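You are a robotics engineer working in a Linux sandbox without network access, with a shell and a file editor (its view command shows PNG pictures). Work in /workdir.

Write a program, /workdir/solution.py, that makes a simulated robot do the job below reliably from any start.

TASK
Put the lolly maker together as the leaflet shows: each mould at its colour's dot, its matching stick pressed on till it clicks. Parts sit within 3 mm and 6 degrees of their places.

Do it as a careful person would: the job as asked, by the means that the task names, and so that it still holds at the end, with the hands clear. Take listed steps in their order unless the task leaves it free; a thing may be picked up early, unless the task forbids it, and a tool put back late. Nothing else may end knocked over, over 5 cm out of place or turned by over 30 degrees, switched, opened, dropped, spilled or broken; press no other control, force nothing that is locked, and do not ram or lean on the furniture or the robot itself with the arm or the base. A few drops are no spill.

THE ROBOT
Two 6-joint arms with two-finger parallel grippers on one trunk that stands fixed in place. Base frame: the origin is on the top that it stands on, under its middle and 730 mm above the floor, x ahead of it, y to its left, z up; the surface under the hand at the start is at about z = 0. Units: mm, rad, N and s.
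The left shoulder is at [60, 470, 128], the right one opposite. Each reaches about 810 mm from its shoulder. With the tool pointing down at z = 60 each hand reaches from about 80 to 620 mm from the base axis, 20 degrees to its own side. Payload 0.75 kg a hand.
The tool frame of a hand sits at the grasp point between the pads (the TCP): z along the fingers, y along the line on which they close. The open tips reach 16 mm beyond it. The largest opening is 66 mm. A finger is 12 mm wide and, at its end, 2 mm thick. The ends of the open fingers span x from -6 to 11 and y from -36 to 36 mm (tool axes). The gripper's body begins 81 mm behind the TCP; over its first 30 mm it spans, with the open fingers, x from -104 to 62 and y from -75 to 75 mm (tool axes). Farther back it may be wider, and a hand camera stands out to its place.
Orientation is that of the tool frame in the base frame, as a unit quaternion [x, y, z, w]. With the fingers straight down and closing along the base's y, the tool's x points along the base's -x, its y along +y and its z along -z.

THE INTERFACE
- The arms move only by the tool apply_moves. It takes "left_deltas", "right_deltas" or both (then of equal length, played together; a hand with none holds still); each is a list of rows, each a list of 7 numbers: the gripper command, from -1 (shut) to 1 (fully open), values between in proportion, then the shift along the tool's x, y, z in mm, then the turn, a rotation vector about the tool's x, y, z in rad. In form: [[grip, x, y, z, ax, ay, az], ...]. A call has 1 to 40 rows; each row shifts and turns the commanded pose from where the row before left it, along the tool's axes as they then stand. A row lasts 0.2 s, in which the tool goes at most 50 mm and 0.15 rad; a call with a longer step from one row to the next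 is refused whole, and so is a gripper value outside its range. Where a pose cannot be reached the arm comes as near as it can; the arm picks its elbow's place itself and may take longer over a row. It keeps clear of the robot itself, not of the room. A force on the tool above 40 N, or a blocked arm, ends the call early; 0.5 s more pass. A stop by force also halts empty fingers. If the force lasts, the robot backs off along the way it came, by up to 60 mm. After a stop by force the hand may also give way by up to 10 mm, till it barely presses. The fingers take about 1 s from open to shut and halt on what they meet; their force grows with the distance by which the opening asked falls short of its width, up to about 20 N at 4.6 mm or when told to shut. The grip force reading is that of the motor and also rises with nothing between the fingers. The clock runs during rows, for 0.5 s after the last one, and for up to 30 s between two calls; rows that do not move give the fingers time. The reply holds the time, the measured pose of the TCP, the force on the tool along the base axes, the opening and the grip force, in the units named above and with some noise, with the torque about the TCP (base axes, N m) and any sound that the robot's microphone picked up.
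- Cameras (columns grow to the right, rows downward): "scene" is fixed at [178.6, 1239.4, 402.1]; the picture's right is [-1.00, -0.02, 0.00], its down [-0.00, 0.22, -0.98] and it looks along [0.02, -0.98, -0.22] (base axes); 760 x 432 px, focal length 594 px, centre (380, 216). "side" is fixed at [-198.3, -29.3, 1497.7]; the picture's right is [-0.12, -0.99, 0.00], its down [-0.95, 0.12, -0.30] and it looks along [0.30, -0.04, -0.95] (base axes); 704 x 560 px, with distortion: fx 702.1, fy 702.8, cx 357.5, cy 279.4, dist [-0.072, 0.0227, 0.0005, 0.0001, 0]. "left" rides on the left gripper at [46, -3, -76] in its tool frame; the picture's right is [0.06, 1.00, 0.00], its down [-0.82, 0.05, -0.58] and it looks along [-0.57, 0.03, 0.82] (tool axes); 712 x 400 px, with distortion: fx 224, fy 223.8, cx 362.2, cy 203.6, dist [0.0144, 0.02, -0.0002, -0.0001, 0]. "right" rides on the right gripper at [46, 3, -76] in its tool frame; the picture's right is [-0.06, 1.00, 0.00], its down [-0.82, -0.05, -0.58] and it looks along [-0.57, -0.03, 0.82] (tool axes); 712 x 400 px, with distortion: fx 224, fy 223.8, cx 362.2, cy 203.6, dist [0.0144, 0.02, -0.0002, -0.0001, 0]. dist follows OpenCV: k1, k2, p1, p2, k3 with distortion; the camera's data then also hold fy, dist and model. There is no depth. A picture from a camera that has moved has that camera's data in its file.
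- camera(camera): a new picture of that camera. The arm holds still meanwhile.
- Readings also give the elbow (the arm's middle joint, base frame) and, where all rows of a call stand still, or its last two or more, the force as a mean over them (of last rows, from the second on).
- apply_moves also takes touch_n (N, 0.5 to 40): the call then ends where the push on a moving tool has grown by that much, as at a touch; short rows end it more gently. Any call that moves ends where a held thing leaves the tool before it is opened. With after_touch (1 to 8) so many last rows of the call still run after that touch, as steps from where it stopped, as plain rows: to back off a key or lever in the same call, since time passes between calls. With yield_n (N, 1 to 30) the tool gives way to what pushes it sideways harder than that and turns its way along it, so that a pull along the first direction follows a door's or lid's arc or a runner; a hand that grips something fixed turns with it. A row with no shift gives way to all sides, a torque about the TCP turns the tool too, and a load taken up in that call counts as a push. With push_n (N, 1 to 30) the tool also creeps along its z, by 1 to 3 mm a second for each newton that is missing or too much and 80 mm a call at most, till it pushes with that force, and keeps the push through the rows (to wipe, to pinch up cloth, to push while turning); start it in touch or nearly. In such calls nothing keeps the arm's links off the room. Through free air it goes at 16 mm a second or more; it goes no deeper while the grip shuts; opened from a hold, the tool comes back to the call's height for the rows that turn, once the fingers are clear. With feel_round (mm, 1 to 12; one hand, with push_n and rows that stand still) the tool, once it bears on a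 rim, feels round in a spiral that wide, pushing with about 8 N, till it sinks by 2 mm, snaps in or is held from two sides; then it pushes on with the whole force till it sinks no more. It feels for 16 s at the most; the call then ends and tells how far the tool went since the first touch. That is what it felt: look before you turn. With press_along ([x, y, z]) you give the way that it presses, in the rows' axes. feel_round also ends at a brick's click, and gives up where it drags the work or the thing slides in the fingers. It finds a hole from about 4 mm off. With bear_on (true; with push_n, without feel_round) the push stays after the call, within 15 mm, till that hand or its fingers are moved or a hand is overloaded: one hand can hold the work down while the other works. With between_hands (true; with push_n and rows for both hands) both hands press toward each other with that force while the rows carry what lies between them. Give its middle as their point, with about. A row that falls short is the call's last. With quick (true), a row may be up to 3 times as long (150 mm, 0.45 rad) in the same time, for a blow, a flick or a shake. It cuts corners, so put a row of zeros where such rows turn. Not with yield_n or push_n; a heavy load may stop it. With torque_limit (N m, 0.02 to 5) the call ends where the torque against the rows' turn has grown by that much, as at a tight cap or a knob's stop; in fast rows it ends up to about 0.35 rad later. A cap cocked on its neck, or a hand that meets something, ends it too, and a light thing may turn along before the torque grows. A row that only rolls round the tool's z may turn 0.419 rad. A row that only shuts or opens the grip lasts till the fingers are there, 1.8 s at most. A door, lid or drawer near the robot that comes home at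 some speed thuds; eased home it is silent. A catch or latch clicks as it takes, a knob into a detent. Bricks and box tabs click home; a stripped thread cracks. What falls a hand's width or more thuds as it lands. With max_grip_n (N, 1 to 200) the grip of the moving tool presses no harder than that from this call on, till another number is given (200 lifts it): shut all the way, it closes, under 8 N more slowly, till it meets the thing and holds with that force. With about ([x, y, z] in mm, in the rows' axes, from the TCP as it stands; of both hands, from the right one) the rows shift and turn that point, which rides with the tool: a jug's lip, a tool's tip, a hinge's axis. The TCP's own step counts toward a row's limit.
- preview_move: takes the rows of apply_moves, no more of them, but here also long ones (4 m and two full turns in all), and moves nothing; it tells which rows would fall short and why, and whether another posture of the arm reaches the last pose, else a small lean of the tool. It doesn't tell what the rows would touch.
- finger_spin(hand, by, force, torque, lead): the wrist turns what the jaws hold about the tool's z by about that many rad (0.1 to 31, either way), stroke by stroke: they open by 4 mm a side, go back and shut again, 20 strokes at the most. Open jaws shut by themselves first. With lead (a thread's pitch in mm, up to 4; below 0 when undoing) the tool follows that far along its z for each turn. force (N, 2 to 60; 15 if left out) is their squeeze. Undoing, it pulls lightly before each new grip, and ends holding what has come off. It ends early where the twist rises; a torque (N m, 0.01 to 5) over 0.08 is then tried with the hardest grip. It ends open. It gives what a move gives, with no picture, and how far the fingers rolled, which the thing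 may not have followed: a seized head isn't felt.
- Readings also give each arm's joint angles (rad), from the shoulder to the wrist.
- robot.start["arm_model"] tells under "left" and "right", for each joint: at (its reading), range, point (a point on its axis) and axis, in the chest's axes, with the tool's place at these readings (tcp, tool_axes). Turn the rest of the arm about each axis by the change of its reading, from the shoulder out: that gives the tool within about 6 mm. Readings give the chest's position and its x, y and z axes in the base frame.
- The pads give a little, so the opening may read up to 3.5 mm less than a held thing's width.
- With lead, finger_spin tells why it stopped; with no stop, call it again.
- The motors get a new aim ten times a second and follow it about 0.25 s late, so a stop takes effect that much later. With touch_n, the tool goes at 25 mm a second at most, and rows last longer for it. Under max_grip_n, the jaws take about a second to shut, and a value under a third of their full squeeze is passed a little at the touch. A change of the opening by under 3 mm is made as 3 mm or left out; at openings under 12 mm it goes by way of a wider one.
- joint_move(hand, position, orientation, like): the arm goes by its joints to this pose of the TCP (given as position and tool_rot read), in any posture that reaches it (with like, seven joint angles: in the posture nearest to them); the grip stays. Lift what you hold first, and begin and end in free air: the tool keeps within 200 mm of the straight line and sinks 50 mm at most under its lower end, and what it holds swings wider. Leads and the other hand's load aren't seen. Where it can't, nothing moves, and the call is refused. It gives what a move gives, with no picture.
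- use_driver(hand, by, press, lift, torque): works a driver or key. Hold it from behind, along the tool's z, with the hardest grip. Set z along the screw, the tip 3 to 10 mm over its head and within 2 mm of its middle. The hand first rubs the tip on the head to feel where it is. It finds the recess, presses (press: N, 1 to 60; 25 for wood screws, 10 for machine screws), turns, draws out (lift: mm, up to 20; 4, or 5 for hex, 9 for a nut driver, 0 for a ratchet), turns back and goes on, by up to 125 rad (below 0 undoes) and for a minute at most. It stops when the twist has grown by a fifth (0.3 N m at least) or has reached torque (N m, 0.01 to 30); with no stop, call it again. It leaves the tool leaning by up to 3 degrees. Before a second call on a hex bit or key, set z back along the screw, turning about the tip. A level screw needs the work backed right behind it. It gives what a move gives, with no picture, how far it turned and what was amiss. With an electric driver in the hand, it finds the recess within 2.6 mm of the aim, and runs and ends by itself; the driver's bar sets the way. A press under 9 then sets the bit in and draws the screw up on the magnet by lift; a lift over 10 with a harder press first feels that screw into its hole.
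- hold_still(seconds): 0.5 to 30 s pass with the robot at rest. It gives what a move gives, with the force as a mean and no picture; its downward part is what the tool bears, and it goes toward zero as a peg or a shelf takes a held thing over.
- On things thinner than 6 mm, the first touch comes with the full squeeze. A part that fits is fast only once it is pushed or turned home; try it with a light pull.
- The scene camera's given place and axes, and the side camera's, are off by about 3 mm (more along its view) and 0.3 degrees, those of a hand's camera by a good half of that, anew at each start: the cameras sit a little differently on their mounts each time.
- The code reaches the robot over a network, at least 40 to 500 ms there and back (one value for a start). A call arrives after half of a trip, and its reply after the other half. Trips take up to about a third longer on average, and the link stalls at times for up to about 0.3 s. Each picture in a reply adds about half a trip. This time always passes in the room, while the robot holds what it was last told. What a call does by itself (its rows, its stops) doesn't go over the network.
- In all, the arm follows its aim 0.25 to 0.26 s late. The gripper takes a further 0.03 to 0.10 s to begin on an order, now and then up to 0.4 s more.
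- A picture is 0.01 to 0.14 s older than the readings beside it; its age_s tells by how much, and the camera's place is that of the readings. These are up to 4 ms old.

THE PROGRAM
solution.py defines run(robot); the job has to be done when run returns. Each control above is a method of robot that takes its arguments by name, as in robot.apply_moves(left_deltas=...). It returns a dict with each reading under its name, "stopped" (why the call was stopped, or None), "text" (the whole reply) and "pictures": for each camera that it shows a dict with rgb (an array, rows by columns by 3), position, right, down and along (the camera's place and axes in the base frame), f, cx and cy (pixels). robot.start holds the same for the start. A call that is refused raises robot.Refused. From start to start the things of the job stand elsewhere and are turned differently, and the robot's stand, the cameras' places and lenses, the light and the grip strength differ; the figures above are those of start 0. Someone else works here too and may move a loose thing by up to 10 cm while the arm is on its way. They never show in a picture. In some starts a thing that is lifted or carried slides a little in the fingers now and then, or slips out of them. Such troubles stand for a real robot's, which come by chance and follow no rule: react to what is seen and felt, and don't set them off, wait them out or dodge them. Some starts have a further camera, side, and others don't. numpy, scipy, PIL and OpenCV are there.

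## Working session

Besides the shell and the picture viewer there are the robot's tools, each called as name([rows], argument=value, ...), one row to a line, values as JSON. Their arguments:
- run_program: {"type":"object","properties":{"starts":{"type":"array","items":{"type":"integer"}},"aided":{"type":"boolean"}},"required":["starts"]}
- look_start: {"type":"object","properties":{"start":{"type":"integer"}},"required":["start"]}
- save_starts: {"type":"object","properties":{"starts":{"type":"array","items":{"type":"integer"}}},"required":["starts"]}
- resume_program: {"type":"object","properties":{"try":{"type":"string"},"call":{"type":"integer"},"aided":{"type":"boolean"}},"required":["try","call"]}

Start 0 reads:
time: 0.0
left_position: [366.2, 202.2, 216.5]
left_tool_rot: [0.0, 1.0, 0.004, -0.005]
left_ft_force: [0.3, -0.7, -0.7]
left_wrist_torque: [-0.02, -0.03, 0.0]
left_opening: 66.0
left_grasp_force: 0.0
left_joint angles: [0.717, 0.169, 0.0, 1.393, 0.0, 1.592, 0.717]
left_elbow: [142.1, 398.2, 414.0]
right_position: [326.6, -138.2, 248.2]
right_tool_rot: [-0.001, 1.0, -0.004, -0.004]
right_ft_force: [-0.1, 0.3, 0.7]
right_wrist_torque: [-0.03, 0.01, 0.0]
right_opening: 66.0
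right_grasp_force: 0.1
right_joint angles: [0.894, 0.248, 0.0, 1.178, 0.0, 1.728, 0.892]
right_elbow: [141.9, -368.0, 404.0]
chest position: [-0.2, 0.1, 127.9]
chest axes: [[1.0, 0.0, 0.0], [0.0, 1.0, 0.0], [0.0, 0.0, 1.0]]
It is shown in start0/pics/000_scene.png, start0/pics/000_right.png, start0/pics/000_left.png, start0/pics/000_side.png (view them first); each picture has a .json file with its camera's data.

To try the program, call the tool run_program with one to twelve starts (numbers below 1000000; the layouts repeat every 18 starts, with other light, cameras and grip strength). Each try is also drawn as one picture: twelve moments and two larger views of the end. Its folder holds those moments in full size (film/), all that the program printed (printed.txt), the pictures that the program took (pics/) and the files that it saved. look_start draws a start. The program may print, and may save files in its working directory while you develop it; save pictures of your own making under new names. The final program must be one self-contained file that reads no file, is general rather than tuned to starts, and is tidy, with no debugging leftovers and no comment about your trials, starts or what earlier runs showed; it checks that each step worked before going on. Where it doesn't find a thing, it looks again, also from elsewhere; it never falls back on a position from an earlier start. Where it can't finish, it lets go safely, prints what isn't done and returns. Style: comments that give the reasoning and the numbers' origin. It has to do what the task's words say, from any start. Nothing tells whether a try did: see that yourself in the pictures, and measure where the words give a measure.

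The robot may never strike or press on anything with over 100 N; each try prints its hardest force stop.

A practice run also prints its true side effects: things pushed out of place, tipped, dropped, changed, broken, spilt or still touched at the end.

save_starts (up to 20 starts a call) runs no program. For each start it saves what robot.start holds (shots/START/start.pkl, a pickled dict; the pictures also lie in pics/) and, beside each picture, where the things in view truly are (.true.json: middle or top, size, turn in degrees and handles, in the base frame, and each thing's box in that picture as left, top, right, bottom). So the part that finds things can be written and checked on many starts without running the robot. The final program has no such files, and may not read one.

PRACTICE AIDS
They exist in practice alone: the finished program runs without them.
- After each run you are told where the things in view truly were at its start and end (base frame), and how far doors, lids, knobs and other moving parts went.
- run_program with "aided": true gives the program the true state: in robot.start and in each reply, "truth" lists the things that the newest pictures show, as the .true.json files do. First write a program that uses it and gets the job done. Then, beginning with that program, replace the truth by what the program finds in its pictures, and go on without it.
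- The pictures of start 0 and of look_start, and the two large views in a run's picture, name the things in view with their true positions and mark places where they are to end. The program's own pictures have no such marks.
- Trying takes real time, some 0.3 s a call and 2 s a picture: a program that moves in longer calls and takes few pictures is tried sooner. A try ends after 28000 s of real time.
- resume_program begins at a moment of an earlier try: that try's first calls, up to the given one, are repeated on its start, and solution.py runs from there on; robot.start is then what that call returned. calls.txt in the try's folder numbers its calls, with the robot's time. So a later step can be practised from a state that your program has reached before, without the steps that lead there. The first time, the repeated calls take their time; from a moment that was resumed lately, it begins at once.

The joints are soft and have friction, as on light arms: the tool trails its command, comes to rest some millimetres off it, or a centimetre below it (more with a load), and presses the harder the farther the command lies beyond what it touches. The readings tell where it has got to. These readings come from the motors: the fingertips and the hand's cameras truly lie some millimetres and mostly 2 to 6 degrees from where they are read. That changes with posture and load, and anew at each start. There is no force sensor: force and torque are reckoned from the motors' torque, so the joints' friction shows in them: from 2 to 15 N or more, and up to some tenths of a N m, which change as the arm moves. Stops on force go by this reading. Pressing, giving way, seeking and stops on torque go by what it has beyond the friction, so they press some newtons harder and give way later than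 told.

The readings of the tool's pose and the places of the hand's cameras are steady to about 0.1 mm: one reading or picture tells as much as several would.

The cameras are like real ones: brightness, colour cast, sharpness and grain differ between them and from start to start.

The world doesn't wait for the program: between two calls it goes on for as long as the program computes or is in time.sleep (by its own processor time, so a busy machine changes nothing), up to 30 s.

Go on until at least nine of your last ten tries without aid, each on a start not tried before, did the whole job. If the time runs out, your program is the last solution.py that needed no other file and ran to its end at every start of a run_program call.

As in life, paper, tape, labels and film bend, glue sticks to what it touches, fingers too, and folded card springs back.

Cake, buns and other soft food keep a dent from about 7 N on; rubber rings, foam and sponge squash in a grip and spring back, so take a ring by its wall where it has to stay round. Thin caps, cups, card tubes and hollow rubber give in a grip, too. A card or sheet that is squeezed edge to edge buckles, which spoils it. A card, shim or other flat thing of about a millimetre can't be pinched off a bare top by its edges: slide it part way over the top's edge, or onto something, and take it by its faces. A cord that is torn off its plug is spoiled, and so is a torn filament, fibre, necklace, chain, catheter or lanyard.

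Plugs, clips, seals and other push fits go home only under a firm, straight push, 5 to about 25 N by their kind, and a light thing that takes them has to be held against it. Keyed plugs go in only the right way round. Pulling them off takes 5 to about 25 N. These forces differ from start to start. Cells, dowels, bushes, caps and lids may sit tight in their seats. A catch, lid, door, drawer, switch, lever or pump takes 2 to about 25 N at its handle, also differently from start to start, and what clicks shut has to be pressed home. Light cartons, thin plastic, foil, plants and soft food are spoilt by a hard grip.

```bash
cd /workdir && ls -laR . | head -50 && cat start0/pics/*.json
```

```text
.:
total 16
drwxr-xr-x  4 agent agent 4096 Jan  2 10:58 .
drwxr-xr-x 22 root  root  4096 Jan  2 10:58 ..
drwxr-xr-x  2 agent agent 4096 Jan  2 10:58 pics
drwxr-xr-x  3 agent agent 4096 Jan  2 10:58 start0

./pics:
total 8
drwxr-xr-x 2 agent agent 4096 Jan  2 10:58 .
drwxr-xr-x 4 agent agent 4096 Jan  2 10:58 ..

./start0:
total 12
drwxr-xr-x 3 agent agent 4096 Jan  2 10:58 .
drwxr-xr-x 4 agent agent 4096 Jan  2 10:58 ..
drwxr-xr-x 2 agent agent 4096 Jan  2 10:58 pics

./start0/pics:
total 1820
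drwxr-xr-x 2 agent agent   4096 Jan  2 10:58 .
drwxr-xr-x 3 agent agent   4096 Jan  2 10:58 ..
-rw-r--r-- 1 agent agent    272 Jan  1  1970 000_left.json
-rw-r--r-- 1 agent agent 352719 Jan  1  1970 000_left.png
-rw-r--r-- 1 agent agent    274 Jan  1  1970 000_right.json
-rw-r--r-- 1 agent agent 366586 Jan  1  1970 000_right.png
-rw-r--r-- 1 agent agent    197 Jan  1  1970 000_scene.json
-rw-r--r-- 1 agent agent 500982 Jan  1  1970 000_scene.png
-rw-r--r-- 1 agent agent    271 Jan  1  1970 000_side.json
-rw-r--r-- 1 agent agent 607114 Jan  1  1970 000_side.png
{"position": [320.0, 199.3, 292.5], "right": [-0.0603, 0.9981, 0.0078], "down": [0.8226, 0.0452, 0.5669], "along": [0.5655, 0.0406, -0.8237], "f": 224.0, "cx": 362.2, "cy": 203.6, "fy": 223.8, "dist": [0.0144, 0.02, -0.0002, -0.0001, 0], "model": "radial", "age_s": 0.119}{"position": [280.2, -133.9, 324.1], "right": [0.0572, 0.9983, -0.0103], "down": [0.8214, -0.0412, 0.5688], "along": [0.5674, -0.041, -0.8224], "f": 224.0, "cx": 362.2, "cy": 203.6, "fy": 223.8, "dist": [0.0144, 0.02, -0.0002, -0.0001, 0], "model": "radial", "age_s": 0.116}{"position": [178.6, 1239.4, 402.1], "right": [-0.9998, -0.0176, 0.0], "down": [-0.0038, 0.2153, -0.9765], "along": [0.0171, -0.9764, -0.2153], "f": 593.5, "cx": 380.0, "cy": 216.0, "age_s": 0.126}{"position": [-198.3, -29.3, 1497.7], "right": [-0.121, -0.9927, 0.0], "down": [-0.946, 0.1153, -0.303], "along": [0.3008, -0.0367, -0.953], "f": 702.1, "cx": 357.5, "cy": 279.4, "fy": 702.8, "dist": [-0.072, 0.0227, 0.0005, 0.0001, 0], "model": "radial", "age_s": 0.133}
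```

View /workdir/start0/pics/000_scene.png

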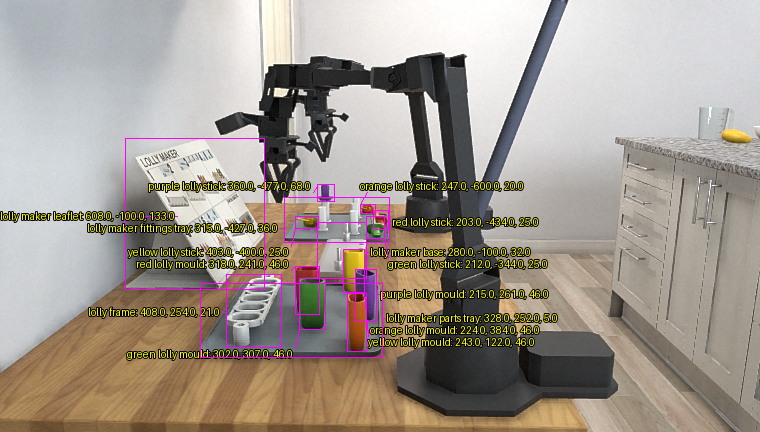

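View /workdir/start0/pics/000_right.png

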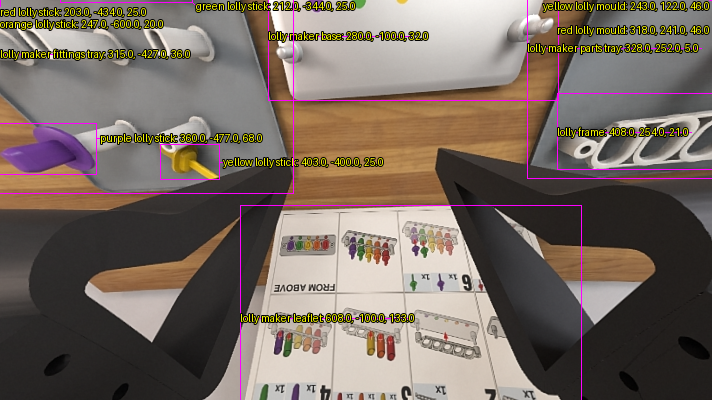

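View /workdir/start0/pics/000_left.png

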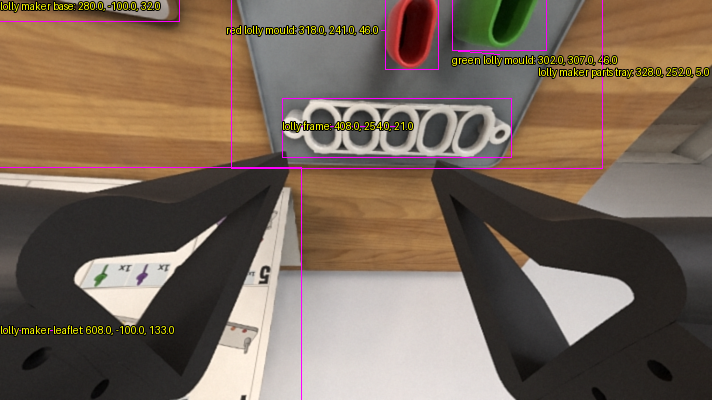

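View /workdir/start0/pics/000_side.png

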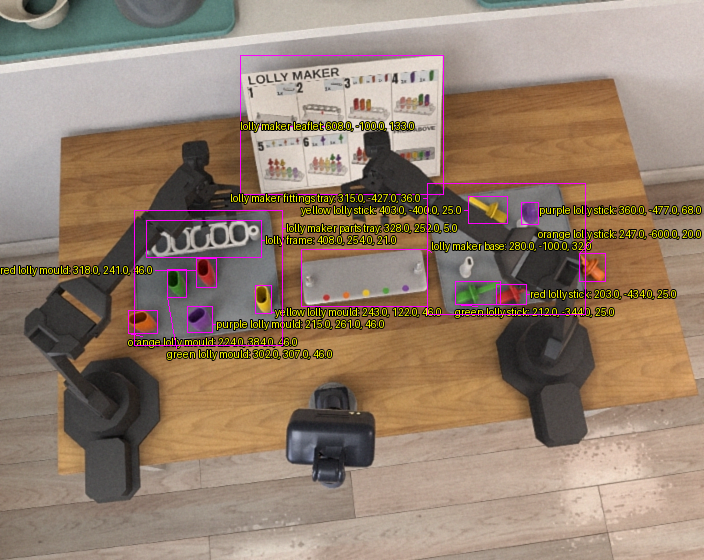

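save_starts(starts=[0,1,2,3,4,5,6,7,8,9,10,11,12,13,14,15,16,17])

```text
shots/0: start.pkl, pics/000_scene.true.json, pics/000_right.true.json, pics/000_left.true.json, pics/000_side.true.json
shots/1: start.pkl, pics/000_scene.true.json, pics/000_right.true.json, pics/000_left.true.json, pics/000_side.true.json
shots/2: start.pkl, pics/000_scene.true.json, pics/000_right.true.json, pics/000_left.true.json, pics/000_side.true.json
shots/3: start.pkl, pics/000_scene.true.json, pics/000_right.true.json, pics/000_left.true.json, pics/000_side.true.json
shots/4: start.pkl, pics/000_scene.true.json, pics/000_right.true.json, pics/000_left.true.json, pics/000_side.true.json
shots/5: start.pkl, pics/000_scene.true.json, pics/000_right.true.json, pics/000_left.true.json, pics/000_side.true.json
shots/6: start.pkl, pics/000_scene.true.json, pics/000_right.true.json, pics/000_left.true.json, pics/000_side.true.json
shots/7: start.pkl, pics/000_scene.true.json, pics/000_right.true.json, pics/000_left.true.json, pics/000_side.true.json
shots/8: start.pkl, pics/000_scene.true.json, pics/000_right.true.json, pics/000_left.true.json, pics/000_side.true.json
shots/9: start.pkl, pics/000_scene.true.json, pics/000_right.true.json, pics/000_left.true.json, pics/000_side.true.json
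shots/10: start.pkl, pics/000_scene.true.json, pics/000_right.true.json, pics/000_left.true.json, pics/000_side.true.json
shots/11: start.pkl, pics/000_scene.true.json, pics/000_right.true.json, pics/000_left.true.json, pics/000_side.true.json
shots/12: start.pkl, pics/000_scene.true.json, pics/000_right.true.json, pics/000_left.true.json, pics/000_side.true.json
shots/13: start.pkl, pics/000_scene.true.json, pics/000_right.true.json, pics/000_left.true.json, pics/000_side.true.json
shots/14: start.pkl, pics/000_scene.true.json, pics/000_right.true.json, pics/000_left.true.json, pics/000_side.true.json
shots/15: start.pkl, pics/000_scene.true.json, pics/000_right.true.json, pics/000_left.true.json, pics/000_side.true.json
shots/16: start.pkl, pics/000_scene.true.json, pics/000_right.true.json, pics/000_left.true.json, pics/000_side.true.json
shots/17: start.pkl, pics/000_scene.true.json, pics/000_right.true.json, pics/000_left.true.json, pics/000_side.true.json
```

```bash
cd /workdir && nproc && free -g && python3 -c "import cv2, scipy, numpy; print(cv2.__version__, scipy.__version__, numpy.__version__)"; python3 --version; pip list 2>/dev/null
```

```text
2
               total        used        free      shared  buff/cache   available
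Mem:               3           0           3           0           0           3
Swap:              0           0           0
4.12.0 1.16.1 2.3.5
Python 3.13.15
```

```bash
cd /workdir && ls shots/0 shots/0/pics && cat shots/0/pics/000_side.true.json && python3 -c "
import pickle
d=pickle.load(open('shots/0/start.pkl','rb'))
for k,v in d.items():
    if k=='pictures':
        for c,p in v.items(): print(c,{kk:(vv.shape if kk=='rgb' else vv) for kk,vv in p.items()})
    else: print(k,':',v)
"
for i in $(seq 0 17); do echo $i $(ls shots/$i/pics | grep png); done
```

```text
shots/0:
pics
start.pkl

shots/0/pics:
000_left.json
000_left.png
000_left.true.json
000_right.json
000_right.png
000_right.true.json
000_scene.json
000_scene.png
000_scene.true.json
000_side.json
000_side.png
000_side.true.json
{"time_s": 0.0, "things": [{"name": "lolly maker base", "centre": [280.0, -100.0, 32.0], "size": [274.0, 100.0, 64.0], "yaw": -90.0, "tilt": 0, "foot_top_z": [0.0, 64.0], "box": [301, 249, 427, 306]}, {"name": "lolly frame", "centre": [408.0, 254.0, 21.0], "size": [266.0, 59.0, 32.0], "yaw": -89.0, "tilt": 0, "foot_top_z": [5.0, 37.0], "box": [146, 220, 261, 257]}, {"name": "red lolly mould", "centre": [318.0, 241.0, 46.0], "size": [27.0, 43.0, 82.0], "yaw": -90.0, "tilt": 0, "foot_top_z": [5.0, 87.0], "box": [196, 258, 216, 287]}, {"name": "orange lolly mould", "centre": [224.0, 384.0, 46.0], "size": [27.0, 43.0, 82.0], "yaw": -171.0, "tilt": 0, "foot_top_z": [5.0, 87.0], "box": [128, 310, 157, 333]}, {"name": "yellow lolly mould", "centre": [243.0, 122.0, 46.0], "size": [27.0, 43.0, 82.0], "yaw": 89.0, "tilt": 0, "foot_top_z": [5.0, 87.0], "box": [255, 285, 271, 313]}, {"name": "green lolly mould", "centre": [302.0, 307.0, 46.0], "size": [27.0, 43.0, 82.0], "yaw": -89.0, "tilt":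 0, "foot_top_z": [5.0, 87.0], "box": [167, 269, 186, 297]}, {"name": "purple lolly mould", "centre": [215.0, 261.0, 46.0], "size": [27.0, 43.0, 82.0], "yaw": 34.0, "tilt": 0, "foot_top_z": [5.0, 87.0], "box": [187, 306, 212, 332]}, {"name": "red lolly stick", "centre": [203.0, -434.0, 25.0], "size": [33.0, 49.0, 100.0], "yaw": 104.0, "tilt": 108, "foot_top_z": [-6.0, 57.0], "box": [496, 284, 526, 304]}, {"name": "orange lolly stick", "centre": [247.0, -600.0, 20.0], "size": [33.0, 49.0, 100.0], "yaw": -134.0, "tilt": 108, "foot_top_z": [-11.0, 52.0], "box": [579, 253, 605, 281]}, {"name": "yellow lolly stick", "centre": [403.0, -400.0, 25.0], "size": [33.0, 49.0, 100.0], "yaw": -121.0, "tilt": 108, "foot_top_z": [-6.0, 57.0], "box": [468, 196, 507, 223]}, {"name": "green lolly stick", "centre": [212.0, -344.0, 25.0], "size": [33.0, 49.0, 100.0], "yaw": 99.0, "tilt": 108, "foot_top_z": [-6.0, 57.0], "box": [455, 281, 500, 304]}, {"name": "purple lolly stick", "centre": [360.0, -477.0, 68.0], "size": [33.0, 49.0, 100.0], "yaw": -89.0, "tilt": 0, "foot_top_z": [18.0, 118.0], "box": [521, 202, 538, 224]}, {"name": "lolly maker parts tray", "centre": [328.0, 252.0, 5.0], "size": [320.0, 280.0, 9.0], "yaw": -89.0, "tilt": 0, "foot_top_z": [0.0, 9.0], "box": [134, 210, 282, 345]}, {"name": "lolly maker leaflet", "centre": [608.0, -100.0, 133.0], "size": [420.0, 193.0, 265.0], "yaw": -91.0, "tilt": 0, "foot_top_z": [0.0, 265.0], "box": [240, 55, 443, 194]}, {"name": "lolly maker fittings tray", "centre": [315.0, -427.0, 36.0], "size": [320.0, 280.0, 71.0], "yaw": -89.0, "tilt": 0, "foot_top_z": [0.0, 71.0], "box": [427, 183, 585, 314]}]}stopped : None
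text : time: 0.0
left_position: [366.2, 202.2, 216.5]
left_tool_rot: [0.0, 1.0, 0.004, -0.005]
left_ft_force: [0.3, -0.7, -0.7]
left_wrist_torque: [-0.02, -0.03, 0.0]
left_opening: 66.0
left_grasp_force: 0.0
left_joint angles: [0.717, 0.169, 0.0, 1.393, 0.0, 1.592, 0.717]
left_elbow: [142.1, 398.2, 414.0]
right_position: [326.6, -138.2, 248.2]
right_tool_rot: [-0.001, 1.0, -0.004, -0.004]
right_ft_force: [-0.1, 0.3, 0.7]
right_wrist_torque: [-0.03, 0.01, 0.0]
right_opening: 66.0
right_grasp_force: 0.1
right_joint angles: [0.894, 0.248, 0.0, 1.178, 0.0, 1.728, 0.892]
right_elbow: [141.9, -368.0, 404.0]
chest position: [-0.2, 0.1, 127.9]
chest axes: [[1.0, 0.0, 0.0], [0.0, 1.0, 0.0], [0.0, 0.0, 1.0]]
time : 0.0
left_position : [366.2, 202.2, 216.5]
left_tool_rot : [0.0, 1.0, 0.004, -0.005]
left_ft_force : [0.3, -0.7, -0.7]
left_wrist_torque : [-0.02, -0.03, 0.0]
left_opening : 66.0
left_grasp_force : 0.0
left_joint angles : [0.717, 0.169, 0.0, 1.393, 0.0, 1.592, 0.717]
left_elbow : [142.1, 398.2, 414.0]
right_position : [326.6, -138.2, 248.2]
right_tool_rot : [-0.001, 1.0, -0.004, -0.004]
right_ft_force : [-0.1, 0.3, 0.7]
right_wrist_torque : [-0.03, 0.01, 0.0]
right_opening : 66.0
right_grasp_force : 0.1
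right_joint angles : [0.894, 0.248, 0.0, 1.178, 0.0, 1.728, 0.892]
right_elbow : [141.9, -368.0, 404.0]
chest position : [-0.2, 0.1, 127.9]
chest axes : [[1.0, 0.0, 0.0], [0.0, 1.0, 0.0], [0.0, 0.0, 1.0]]
scene {'position': array([ 178.6, 1239.4,  402.1]), 'right': array([-0.9998, -0.0176,  0.    ]), 'down': array([-0.0038,  0.2153, -0.9765]), 'along': array([ 0.0171, -0.9764, -0.2153]), 'f': 593.5, 'cx': 380.0, 'cy': 216.0, 'age_s': 0.126, 'rgb': (432, 760, 3)}
right {'position': array([ 280.2, -133.9,  324.1]), 'right': array([ 0.0572,  0.9983, -0.0103]), 'down': array([ 0.8214, -0.0412,  0.5688]), 'along': array([ 0.5674, -0.041 , -0.8224]), 'f': 224.0, 'cx': 362.2, 'cy': 203.6, 'fy': 223.8, 'dist': array([ 0.0144,  0.02  , -0.0002, -0.0001,  0.    ]), 'model': 'radial', 'age_s': 0.116, 'rgb': (400, 712, 3)}
left {'position': array([320. , 199.3, 292.5]), 'right': array([-0.0603,  0.9981,  0.0078]), 'down': array([0.8226, 0.0452, 0.5669]), 'along': array([ 0.5655,  0.0406, -0.8237]), 'f': 224.0, 'cx': 362.2, 'cy': 203.6, 'fy': 223.8, 'dist': array([ 0.0144,  0.02  , -0.0002, -0.0001,  0.    ]), 'model': 'radial', 'age_s': 0.119, 'rgb': (400, 712, 3)}
side {'position': array([-198.3,  -29.3, 1497.7]), 'right': array([-0.121 , -0.9927,  0.    ]), 'down': array([-0.946 ,  0.1153, -0.303 ]), 'along': array([ 0.3008, -0.0367, -0.953 ]), 'f': 702.1, 'cx': 357.5, 'cy': 279.4, 'fy': 702.8, 'dist': array([-0.072 ,  0.0227,  0.0005,  0.0001,  0.    ]), 'model': 'radial', 'age_s': 0.133, 'rgb': (560, 704, 3)}
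arm_model : {'left': {'at': [0.71803, 0.16947, 0.0, 1.39242, 0.00017, 1.59226, 0.71681], 'range': [[-3.05433, 3.05433], [-1.81514, 1.22173], [0.0, 0.0], [0.03491, 3.10669], [-3.05433, 3.05433], [-1.8326, 2.19911], [-3.05433, 3.05433]], 'point': [[60.0, 470.0, -48.0], [60.0, 470.0, 0.0], [60.0, 470.0, 0.0], [142.3, 398.1, 285.7], [292.9, 266.5, 287.5], [368.2, 200.7, 288.4], [367.2, 201.6, 183.6]], 'axis': [[0.0, 0.0, -1.0], [0.6579, 0.7531, 0.0], [0.0, 0.0, 0.0], [0.6579, 0.7531, 0.0], [-0.7531, 0.6579, -0.0089], [0.6579, 0.7531, -0.0001], [0.0095, -0.0081, 0.9999]], 'slides': [False, False, False, False, False, False, False], 'tcp': [366.4, 202.4, 88.6], 'tool_axes': [[-1.0, 0.0004, 0.0087], [0.0005, 1.0, 0.0081], [-0.0087, 0.0081, -0.9999]]}, 'right': {'at': [0.89396, 0.24731, 0.0, 1.17792, 0.00017, 1.72823, 0.89151], 'range': [[-3.05433, 3.05433], [-1.81514, 1.22173], [0.0, 0.0], [0.03491, 3.10669], [-3.05433, 3.05433], [-1.8326, 2.19911], [-3.05433, 3.05433]], 'point': [[60.0, -470.0, -48.0], [60.0, -470.0, 0.0], [60.0, -470.0, 0.0], [142.1, -367.8, 276.3], [266.1, -213.5, 305.4], [328.0, -136.4, 319.9], [327.3, -137.3, 215.2]], 'axis': [[0.0, 0.0, 1.0], [-0.7796, 0.6263, 0.0], [0.0, 0.0, 0.0], [-0.7796, 0.6263, 0.0], [0.6197, 0.7713, 0.1452], [-0.7796, 0.6263, 0.0002], [-0.0075, -0.0091, -0.9999]], 'slides': [False, False, False, False, False, False, False], 'tcp': [326.6, -138.2, 120.2], 'tool_axes': [[-1.0, -0.0016, 0.0067], [-0.0017, 1.0, -0.0091], [-0.0067, -0.0091, -0.9999]]}}
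0 000_left.png 000_right.png 000_scene.png 000_side.png
1 000_left.png 000_right.png 000_scene.png 000_side.png
2 000_left.png 000_right.png 000_scene.png 000_side.png
3 000_left.png 000_right.png 000_scene.png 000_side.png
4 000_left.png 000_right.png 000_scene.png 000_side.png
5 000_left.png 000_right.png 000_scene.png 000_side.png
6 000_left.png 000_right.png 000_scene.png 000_side.png
7 000_left.png 000_right.png 000_scene.png 000_side.png
8 000_left.png 000_right.png 000_scene.png 000_side.png
9 000_left.png 000_right.png 000_scene.png 000_side.png
10 000_left.png 000_right.png 000_scene.png 000_side.png
11 000_left.png 000_right.png 000_scene.png 000_side.png
12 000_left.png 000_right.png 000_scene.png 000_side.png
13 000_left.png 000_right.png 000_scene.png 000_side.png
14 000_left.png 000_right.png 000_scene.png 000_side.png
15 000_left.png 000_right.png 000_scene.png 000_side.png
16 000_left.png 000_right.png 000_scene.png 000_side.png
17 000_left.png 000_right.png 000_scene.png 000_side.png
```

```bash
cd /workdir && mkdir -p v && python3 -c "
import cv2, numpy as np
for k in range(3):
    ims=[cv2.imread(f'shots/{i}/pics/000_side.png') for i in range(6*k,6*k+6)]
    print([im.shape for im in ims])
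    ims=[cv2.resize(im,(704,560)) for im in ims]
    cv2.imwrite(f'v/side{k}.png',np.vstack([np.hstack(ims[:3]),np.hstack(ims[3:])]))
    ims=[cv2.imread(f'shots/{i}/pics/000_scene.png') for i in range(6*k,6*k+6)]
    print([im.shape for im in ims])
    ims=[cv2.resize(im,(760,432)) for im in ims]
    cv2.imwrite(f'v/scene{k}.png',np.vstack([np.hstack(ims[:2]),np.hstack(ims[2:4]),np.hstack(ims[4:])]))
"
python3 -c "
import json,glob
for i in range(18):
    T={}
    for c in ['side','scene','left','right']:
        for t in json.load(open(f'shots/{i}/pics/000_{c}.true.json'))['things']: T[t['name']]=t
    print('--',i)
    for n,t in T.items(): print('  ',n.replace('lolly ','').replace('maker ',''),t['centre'],t['size'],t['yaw'],t['tilt'],t['foot_top_z'], {k:v for k,v in t.items() if k not in ['name','centre','size','yaw','tilt','foot_top_z','box']} or '')
" > v/truth.txt; head -100 v/truth.txt
```

```text
[(560, 704, 3), (560, 704, 3), (560, 704, 3), (560, 704, 3), (560, 704, 3), (560, 704, 3)]
[(432, 760, 3), (432, 760, 3), (432, 760, 3), (432, 760, 3), (432, 760, 3), (432, 760, 3)]
[(560, 704, 3), (560, 704, 3), (560, 704, 3), (560, 704, 3), (560, 704, 3), (560, 704, 3)]
[(432, 760, 3), (432, 760, 3), (432, 760, 3), (432, 760, 3), (432, 760, 3), (432, 760, 3)]
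[(560, 704, 3), (560, 704, 3), (560, 704, 3), (560, 704, 3), (560, 704, 3), (560, 704, 3)]
[(432, 760, 3), (432, 760, 3), (432, 760, 3), (432, 760, 3), (432, 760, 3), (432, 760, 3)]
-- 0
   base [280.0, -100.0, 32.0] [274.0, 100.0, 64.0] -90.0 0 [0.0, 64.0] 
   frame [408.0, 254.0, 21.0] [266.0, 59.0, 32.0] -89.0 0 [5.0, 37.0] 
   red mould [318.0, 241.0, 46.0] [27.0, 43.0, 82.0] -90.0 0 [5.0, 87.0] 
   orange mould [224.0, 384.0, 46.0] [27.0, 43.0, 82.0] -171.0 0 [5.0, 87.0] 
   yellow mould [243.0, 122.0, 46.0] [27.0, 43.0, 82.0] 89.0 0 [5.0, 87.0] 
   green mould [302.0, 307.0, 46.0] [27.0, 43.0, 82.0] -89.0 0 [5.0, 87.0] 
   purple mould [215.0, 261.0, 46.0] [27.0, 43.0, 82.0] 34.0 0 [5.0, 87.0] 
   red stick [203.0, -434.0, 25.0] [33.0, 49.0, 100.0] 104.0 108 [-6.0, 57.0] 
   orange stick [247.0, -600.0, 20.0] [33.0, 49.0, 100.0] -134.0 108 [-11.0, 52.0] 
   yellow stick [403.0, -400.0, 25.0] [33.0, 49.0, 100.0] -121.0 108 [-6.0, 57.0] 
   green stick [212.0, -344.0, 25.0] [33.0, 49.0, 100.0] 99.0 108 [-6.0, 57.0] 
   purple stick [360.0, -477.0, 68.0] [33.0, 49.0, 100.0] -89.0 0 [18.0, 118.0] 
   parts tray [328.0, 252.0, 5.0] [320.0, 280.0, 9.0] -89.0 0 [0.0, 9.0] 
   leaflet [608.0, -100.0, 133.0] [420.0, 193.0, 265.0] -91.0 0 [0.0, 265.0] 
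   fittings tray [315.0, -427.0, 36.0] [320.0, 280.0, 71.0] -89.0 0 [0.0, 71.0] 
-- 1
   base [322.0, -98.0, 32.0] [274.0, 100.0, 64.0] -91.0 0 [0.0, 64.0] 
   frame [410.0, 215.0, 21.0] [266.0, 59.0, 32.0] -90.0 0 [5.0, 37.0] 
   red mould [305.0, 160.0, 46.0] [27.0, 43.0, 82.0] -90.0 0 [5.0, 87.0] 
   orange mould [215.0, 289.0, 46.0] [27.0, 43.0, 82.0] -126.0 0 [5.0, 87.0] 
   yellow mould [171.0, 114.0, 41.0] [27.0, 43.0, 82.0] 141.0 0 [0.0, 82.0] 
   green mould [305.0, 270.0, 46.0] [27.0, 43.0, 82.0] -90.0 0 [5.0, 87.0] 
   purple mould [153.0, 206.0, 41.0] [27.0, 43.0, 82.0] -39.0 0 [0.0, 82.0] 
   red stick [239.0, -410.0, 25.0] [33.0, 49.0, 100.0] -67.0 108 [-6.0, 57.0] 
   orange stick [290.0, -594.0, 20.0] [33.0, 49.0, 100.0] -109.0 108 [-11.0, 52.0] 
   yellow stick [354.0, -391.0, 25.0] [33.0, 49.0, 100.0] -88.0 108 [-6.0, 57.0] 
   green stick [272.0, -288.0, 24.0] [33.0, 49.0, 100.0] 156.0 103 [-3.0, 52.0] 
   purple stick [434.0, -496.0, 25.0] [33.0, 49.0, 100.0] 160.0 108 [-6.0, 57.0] 
   parts tray [330.0, 215.0, 5.0] [320.0, 280.0, 9.0] -90.0 0 [0.0, 9.0] 
   fittings tray [328.0, -422.0, 36.0] [320.0, 280.0, 71.0] -91.0 0 [0.0, 71.0] 
   leaflet [593.0, -75.0, 133.0] [420.0, 193.0, 265.0] -88.0 0 [0.0, 265.0] 
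-- 2
   base [265.0, -101.0, 32.0] [274.0, 100.0, 64.0] -88.0 0 [0.0, 64.0] 
   frame [490.0, 198.0, 19.0] [266.0, 59.0, 32.0] -164.0 1 [0.0, 38.0] 
   red mould [305.0, 194.0, 46.0] [27.0, 43.0, 82.0] 176.0 0 [5.0, 87.0] 
   orange mould [166.0, 330.0, 41.0] [27.0, 43.0, 82.0] 116.0 0 [0.0, 82.0] 
   yellow mould [245.0, 144.0, 46.0] [27.0, 43.0, 82.0] 38.0 0 [5.0, 87.0] 
   green mould [346.0, 294.0, 46.0] [27.0, 43.0, 82.0] -81.0 0 [5.0, 87.0] 
   purple mould [209.0, 223.0, 46.0] [27.0, 43.0, 82.0] 171.0 0 [5.0, 87.0] 
   red stick [276.0, -460.0, 68.0] [33.0, 49.0, 100.0] -92.0 0 [18.0, 118.0] 
   orange stick [217.0, -603.0, 26.0] [33.0, 49.0, 100.0] -109.0 117 [-11.0, 63.0] 
   yellow stick [405.0, -408.0, 25.0] [33.0, 49.0, 100.0] -125.0 108 [-6.0, 57.0] 
   green stick [255.0, -374.0, 25.0] [33.0, 49.0, 100.0] 145.0 108 [-6.0, 57.0] 
   purple stick [406.0, -492.0, 25.0] [33.0, 49.0, 100.0] -96.0 108 [-6.0, 57.0] 
   parts tray [330.0, 215.0, 5.0] [320.0, 280.0, 9.0] -90.0 0 [0.0, 9.0] 
   leaflet [608.0, -136.0, 133.0] [420.0, 193.0, 265.0] -92.0 0 [0.0, 265.0] 
   fittings tray [321.0, -462.0, 36.0] [320.0, 280.0, 71.0] -92.0 0 [0.0, 71.0] 
-- 3
   base [280.0, 0.0, 32.0] [274.0, 100.0, 64.0] -90.0 0 [0.0, 64.0] 
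   frame [398.0, 407.0, 19.0] [266.0, 59.0, 32.0] 89.0 1 [0.0, 38.0] 
   red mould [327.0, 274.0, 46.0] [27.0, 43.0, 82.0] -165.0 0 [5.0, 87.0] 
   orange mould [146.0, 305.0, 41.0] [27.0, 43.0, 82.0] 18.0 0 [0.0, 82.0] 
   yellow mould [242.0, 232.0, 46.0] [27.0, 43.0, 82.0] -136.0 0 [5.0, 87.0] 
   green mould [327.0, 355.0, 46.0] [27.0, 43.0, 82.0] 60.0 0 [5.0, 87.0] 
   purple mould [263.0, 328.0, 46.0] [27.0, 43.0, 82.0] 100.0 0 [5.0, 87.0] 
   red stick [163.0, -349.0, 20.0] [33.0, 49.0, 100.0] -101.0 108 [-11.0, 52.0] 
   orange stick [238.0, -482.0, 25.0] [33.0, 49.0, 100.0] 116.0 108 [-6.0, 57.0] 
   yellow stick [354.0, -281.0, 25.0] [33.0, 49.0, 100.0] -128.0 108 [-6.0, 57.0] 
   green stick [207.0, -227.0, 26.0] [33.0, 49.0, 100.0] 150.0 117 [-11.0, 63.0] 
   purple stick [332.0, -462.0, 25.0] [33.0, 49.0, 100.0] -62.0 108 [-6.0, 57.0] 
   parts tray [330.0, 315.0, 5.0] [320.0, 280.0, 9.0] -90.0 0 [0.0, 9.0] 
   leaflet [598.0, 19.0, 133.0] [420.0, 193.0, 265.0] -88.0 0 [0.0, 265.0] 
   fittings tray [325.0, -361.0, 36.0] [320.0, 280.0, 71.0] -92.0 0 [0.0, 71.0] 
-- 4
   base [280.0, -100.0, 32.0] [274.0, 100.0, 64.0] -90.0 0 [0.0, 64.0] 
   frame [433.0, 353.0, 19.0] [266.0, 59.0, 32.0] 69.0 1 [0.0, 38.0] 
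   red mould [308.0, 186.0, 46.0] [27.0, 43.0, 82.0] -87.0 0 [5.0, 87.0] 
   orange mould [162.0, 238.0, 41.0] [27.0, 43.0, 82.0] -178.0 0 [0.0, 82.0] 
   yellow mould [289.0, 125.0, 46.0] [27.0, 43.0, 82.0] 132.0 0 [5.0, 87.0] 
   green mould [316.0, 274.0, 46.0] [27.0, 43.0, 82.0] 1.0 0 [5.0, 87.0] 
   purple mould [224.0, 244.0, 46.0] [27.0, 43.0, 82.0] 172.0 0 [5.0, 87.0] 
   red stick [294.0, -390.0, 25.0] [33.0, 49.0, 100.0] -167.0 108 [-6.0, 57.0] 
   orange stick [259.0, -537.0, 25.0] [33.0, 49.0, 100.0] 62.0 108 [-6.0, 57.0] 
   yellow stick [409.0, -344.0, 25.0] [33.0, 49.0, 100.0] -165.0 108 [-6.0, 57.0] 
   green stick [245.0, -316.0, 25.0] [33.0, 49.0, 100.0] -155.0 108 [-6.0, 57.0] 
   purple stick [394.0, -435.0, 25.0] [33.0, 49.0, 100.0] -48.0 108 [-6.0, 57.0] 
   parts tray [330.0, 242.0, 5.0] [320.0, 280.0, 9.0] -87.0 0 [0.0, 9.0] 
   fittings tray [337.0, -426.0, 36.0] [320.0, 280.0, 71.0] -89.0 0 [0.0, 71.0] 
   leaflet [613.0, -31.0, 133.0] [420.0, 193.0, 265.0] -90.0 0 [0.0, 265.0] 
-- 5
   base [280.0, -100.0, 32.0] [274.0, 100.0, 64.0] -90.0 0 [0.0, 64.0] 
   frame [441.0, 211.0, 21.0] [266.0, 59.0, 32.0] -87.0 0 [5.0, 37.0] 
   red mould [340.0, 183.0, 46.0] [27.0, 43.0, 82.0] -74.0 0 [5.0, 87.0] 
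   orange mould [290.0, 337.0, 46.0] [27.0, 43.0, 82.0] 83.0 0 [5.0, 87.0] 
   yellow mould [231.0, 151.0, 46.0] [27.0, 43.0, 82.0] 99.0 0 [5.0, 87.0] 
   green mould [311.0, 289.0, 46.0] [27.0, 43.0, 82.0] -94.0 0 [5.0, 87.0] 
   purple mould [217.0, 244.0, 46.0] [27.0, 43.0, 82.0] -163.0 0 [5.0, 87.0] 
   red stick [248.0, -463.0, 25.0] [33.0, 49.0, 100.0] -70.0 108 [-6.0, 57.0] 
   orange stick [223.0, -538.0, 25.0] [33.0, 49.0, 100.0] -67.0 108 [-6.0, 57.0] 
   yellow stick [418.0, -392.0, 25.0] [33.0, 49.0, 100.0] 52.0 108 [-6.0, 57.0] 
   green stick [193.0, -365.0, 20.0] [33.0, 49.0, 100.0] 165.0 108 [-11.0, 52.0] 
   purple stick [378.0, -511.0, 68.0] [33.0, 49.0, 100.0] -91.0 0 [18.0, 118.0] 
   parts tray [332.0, 232.0, 5.0] [320.0, 280.0, 9.0] -94.0 0 [0.0, 9.0] 
   leaflet [605.0, -124.0, 133.0] [420.0, 193.0, 265.0] -92.0 0 [0.0, 265.0] 
   fittings tray [334.0, -460.0, 36.0] [320.0, 280.0, 71.0] -91.0 0 [0.0, 71.0] 
-- 6
   base [280.0, -100.0, 32.0] [274.0, 100.0, 64.0] -90.0 0 [0.0, 64.0] 
   frame [399.0, 122.0, 19.0] [266.0, 59.0, 32.0] 80.0 1 [0.0, 38.0] 
   red mould [309.0, 170.0, 46.0] [27.0, 43.0, 82.0] -90.0 0 [5.0, 87.0] 
```

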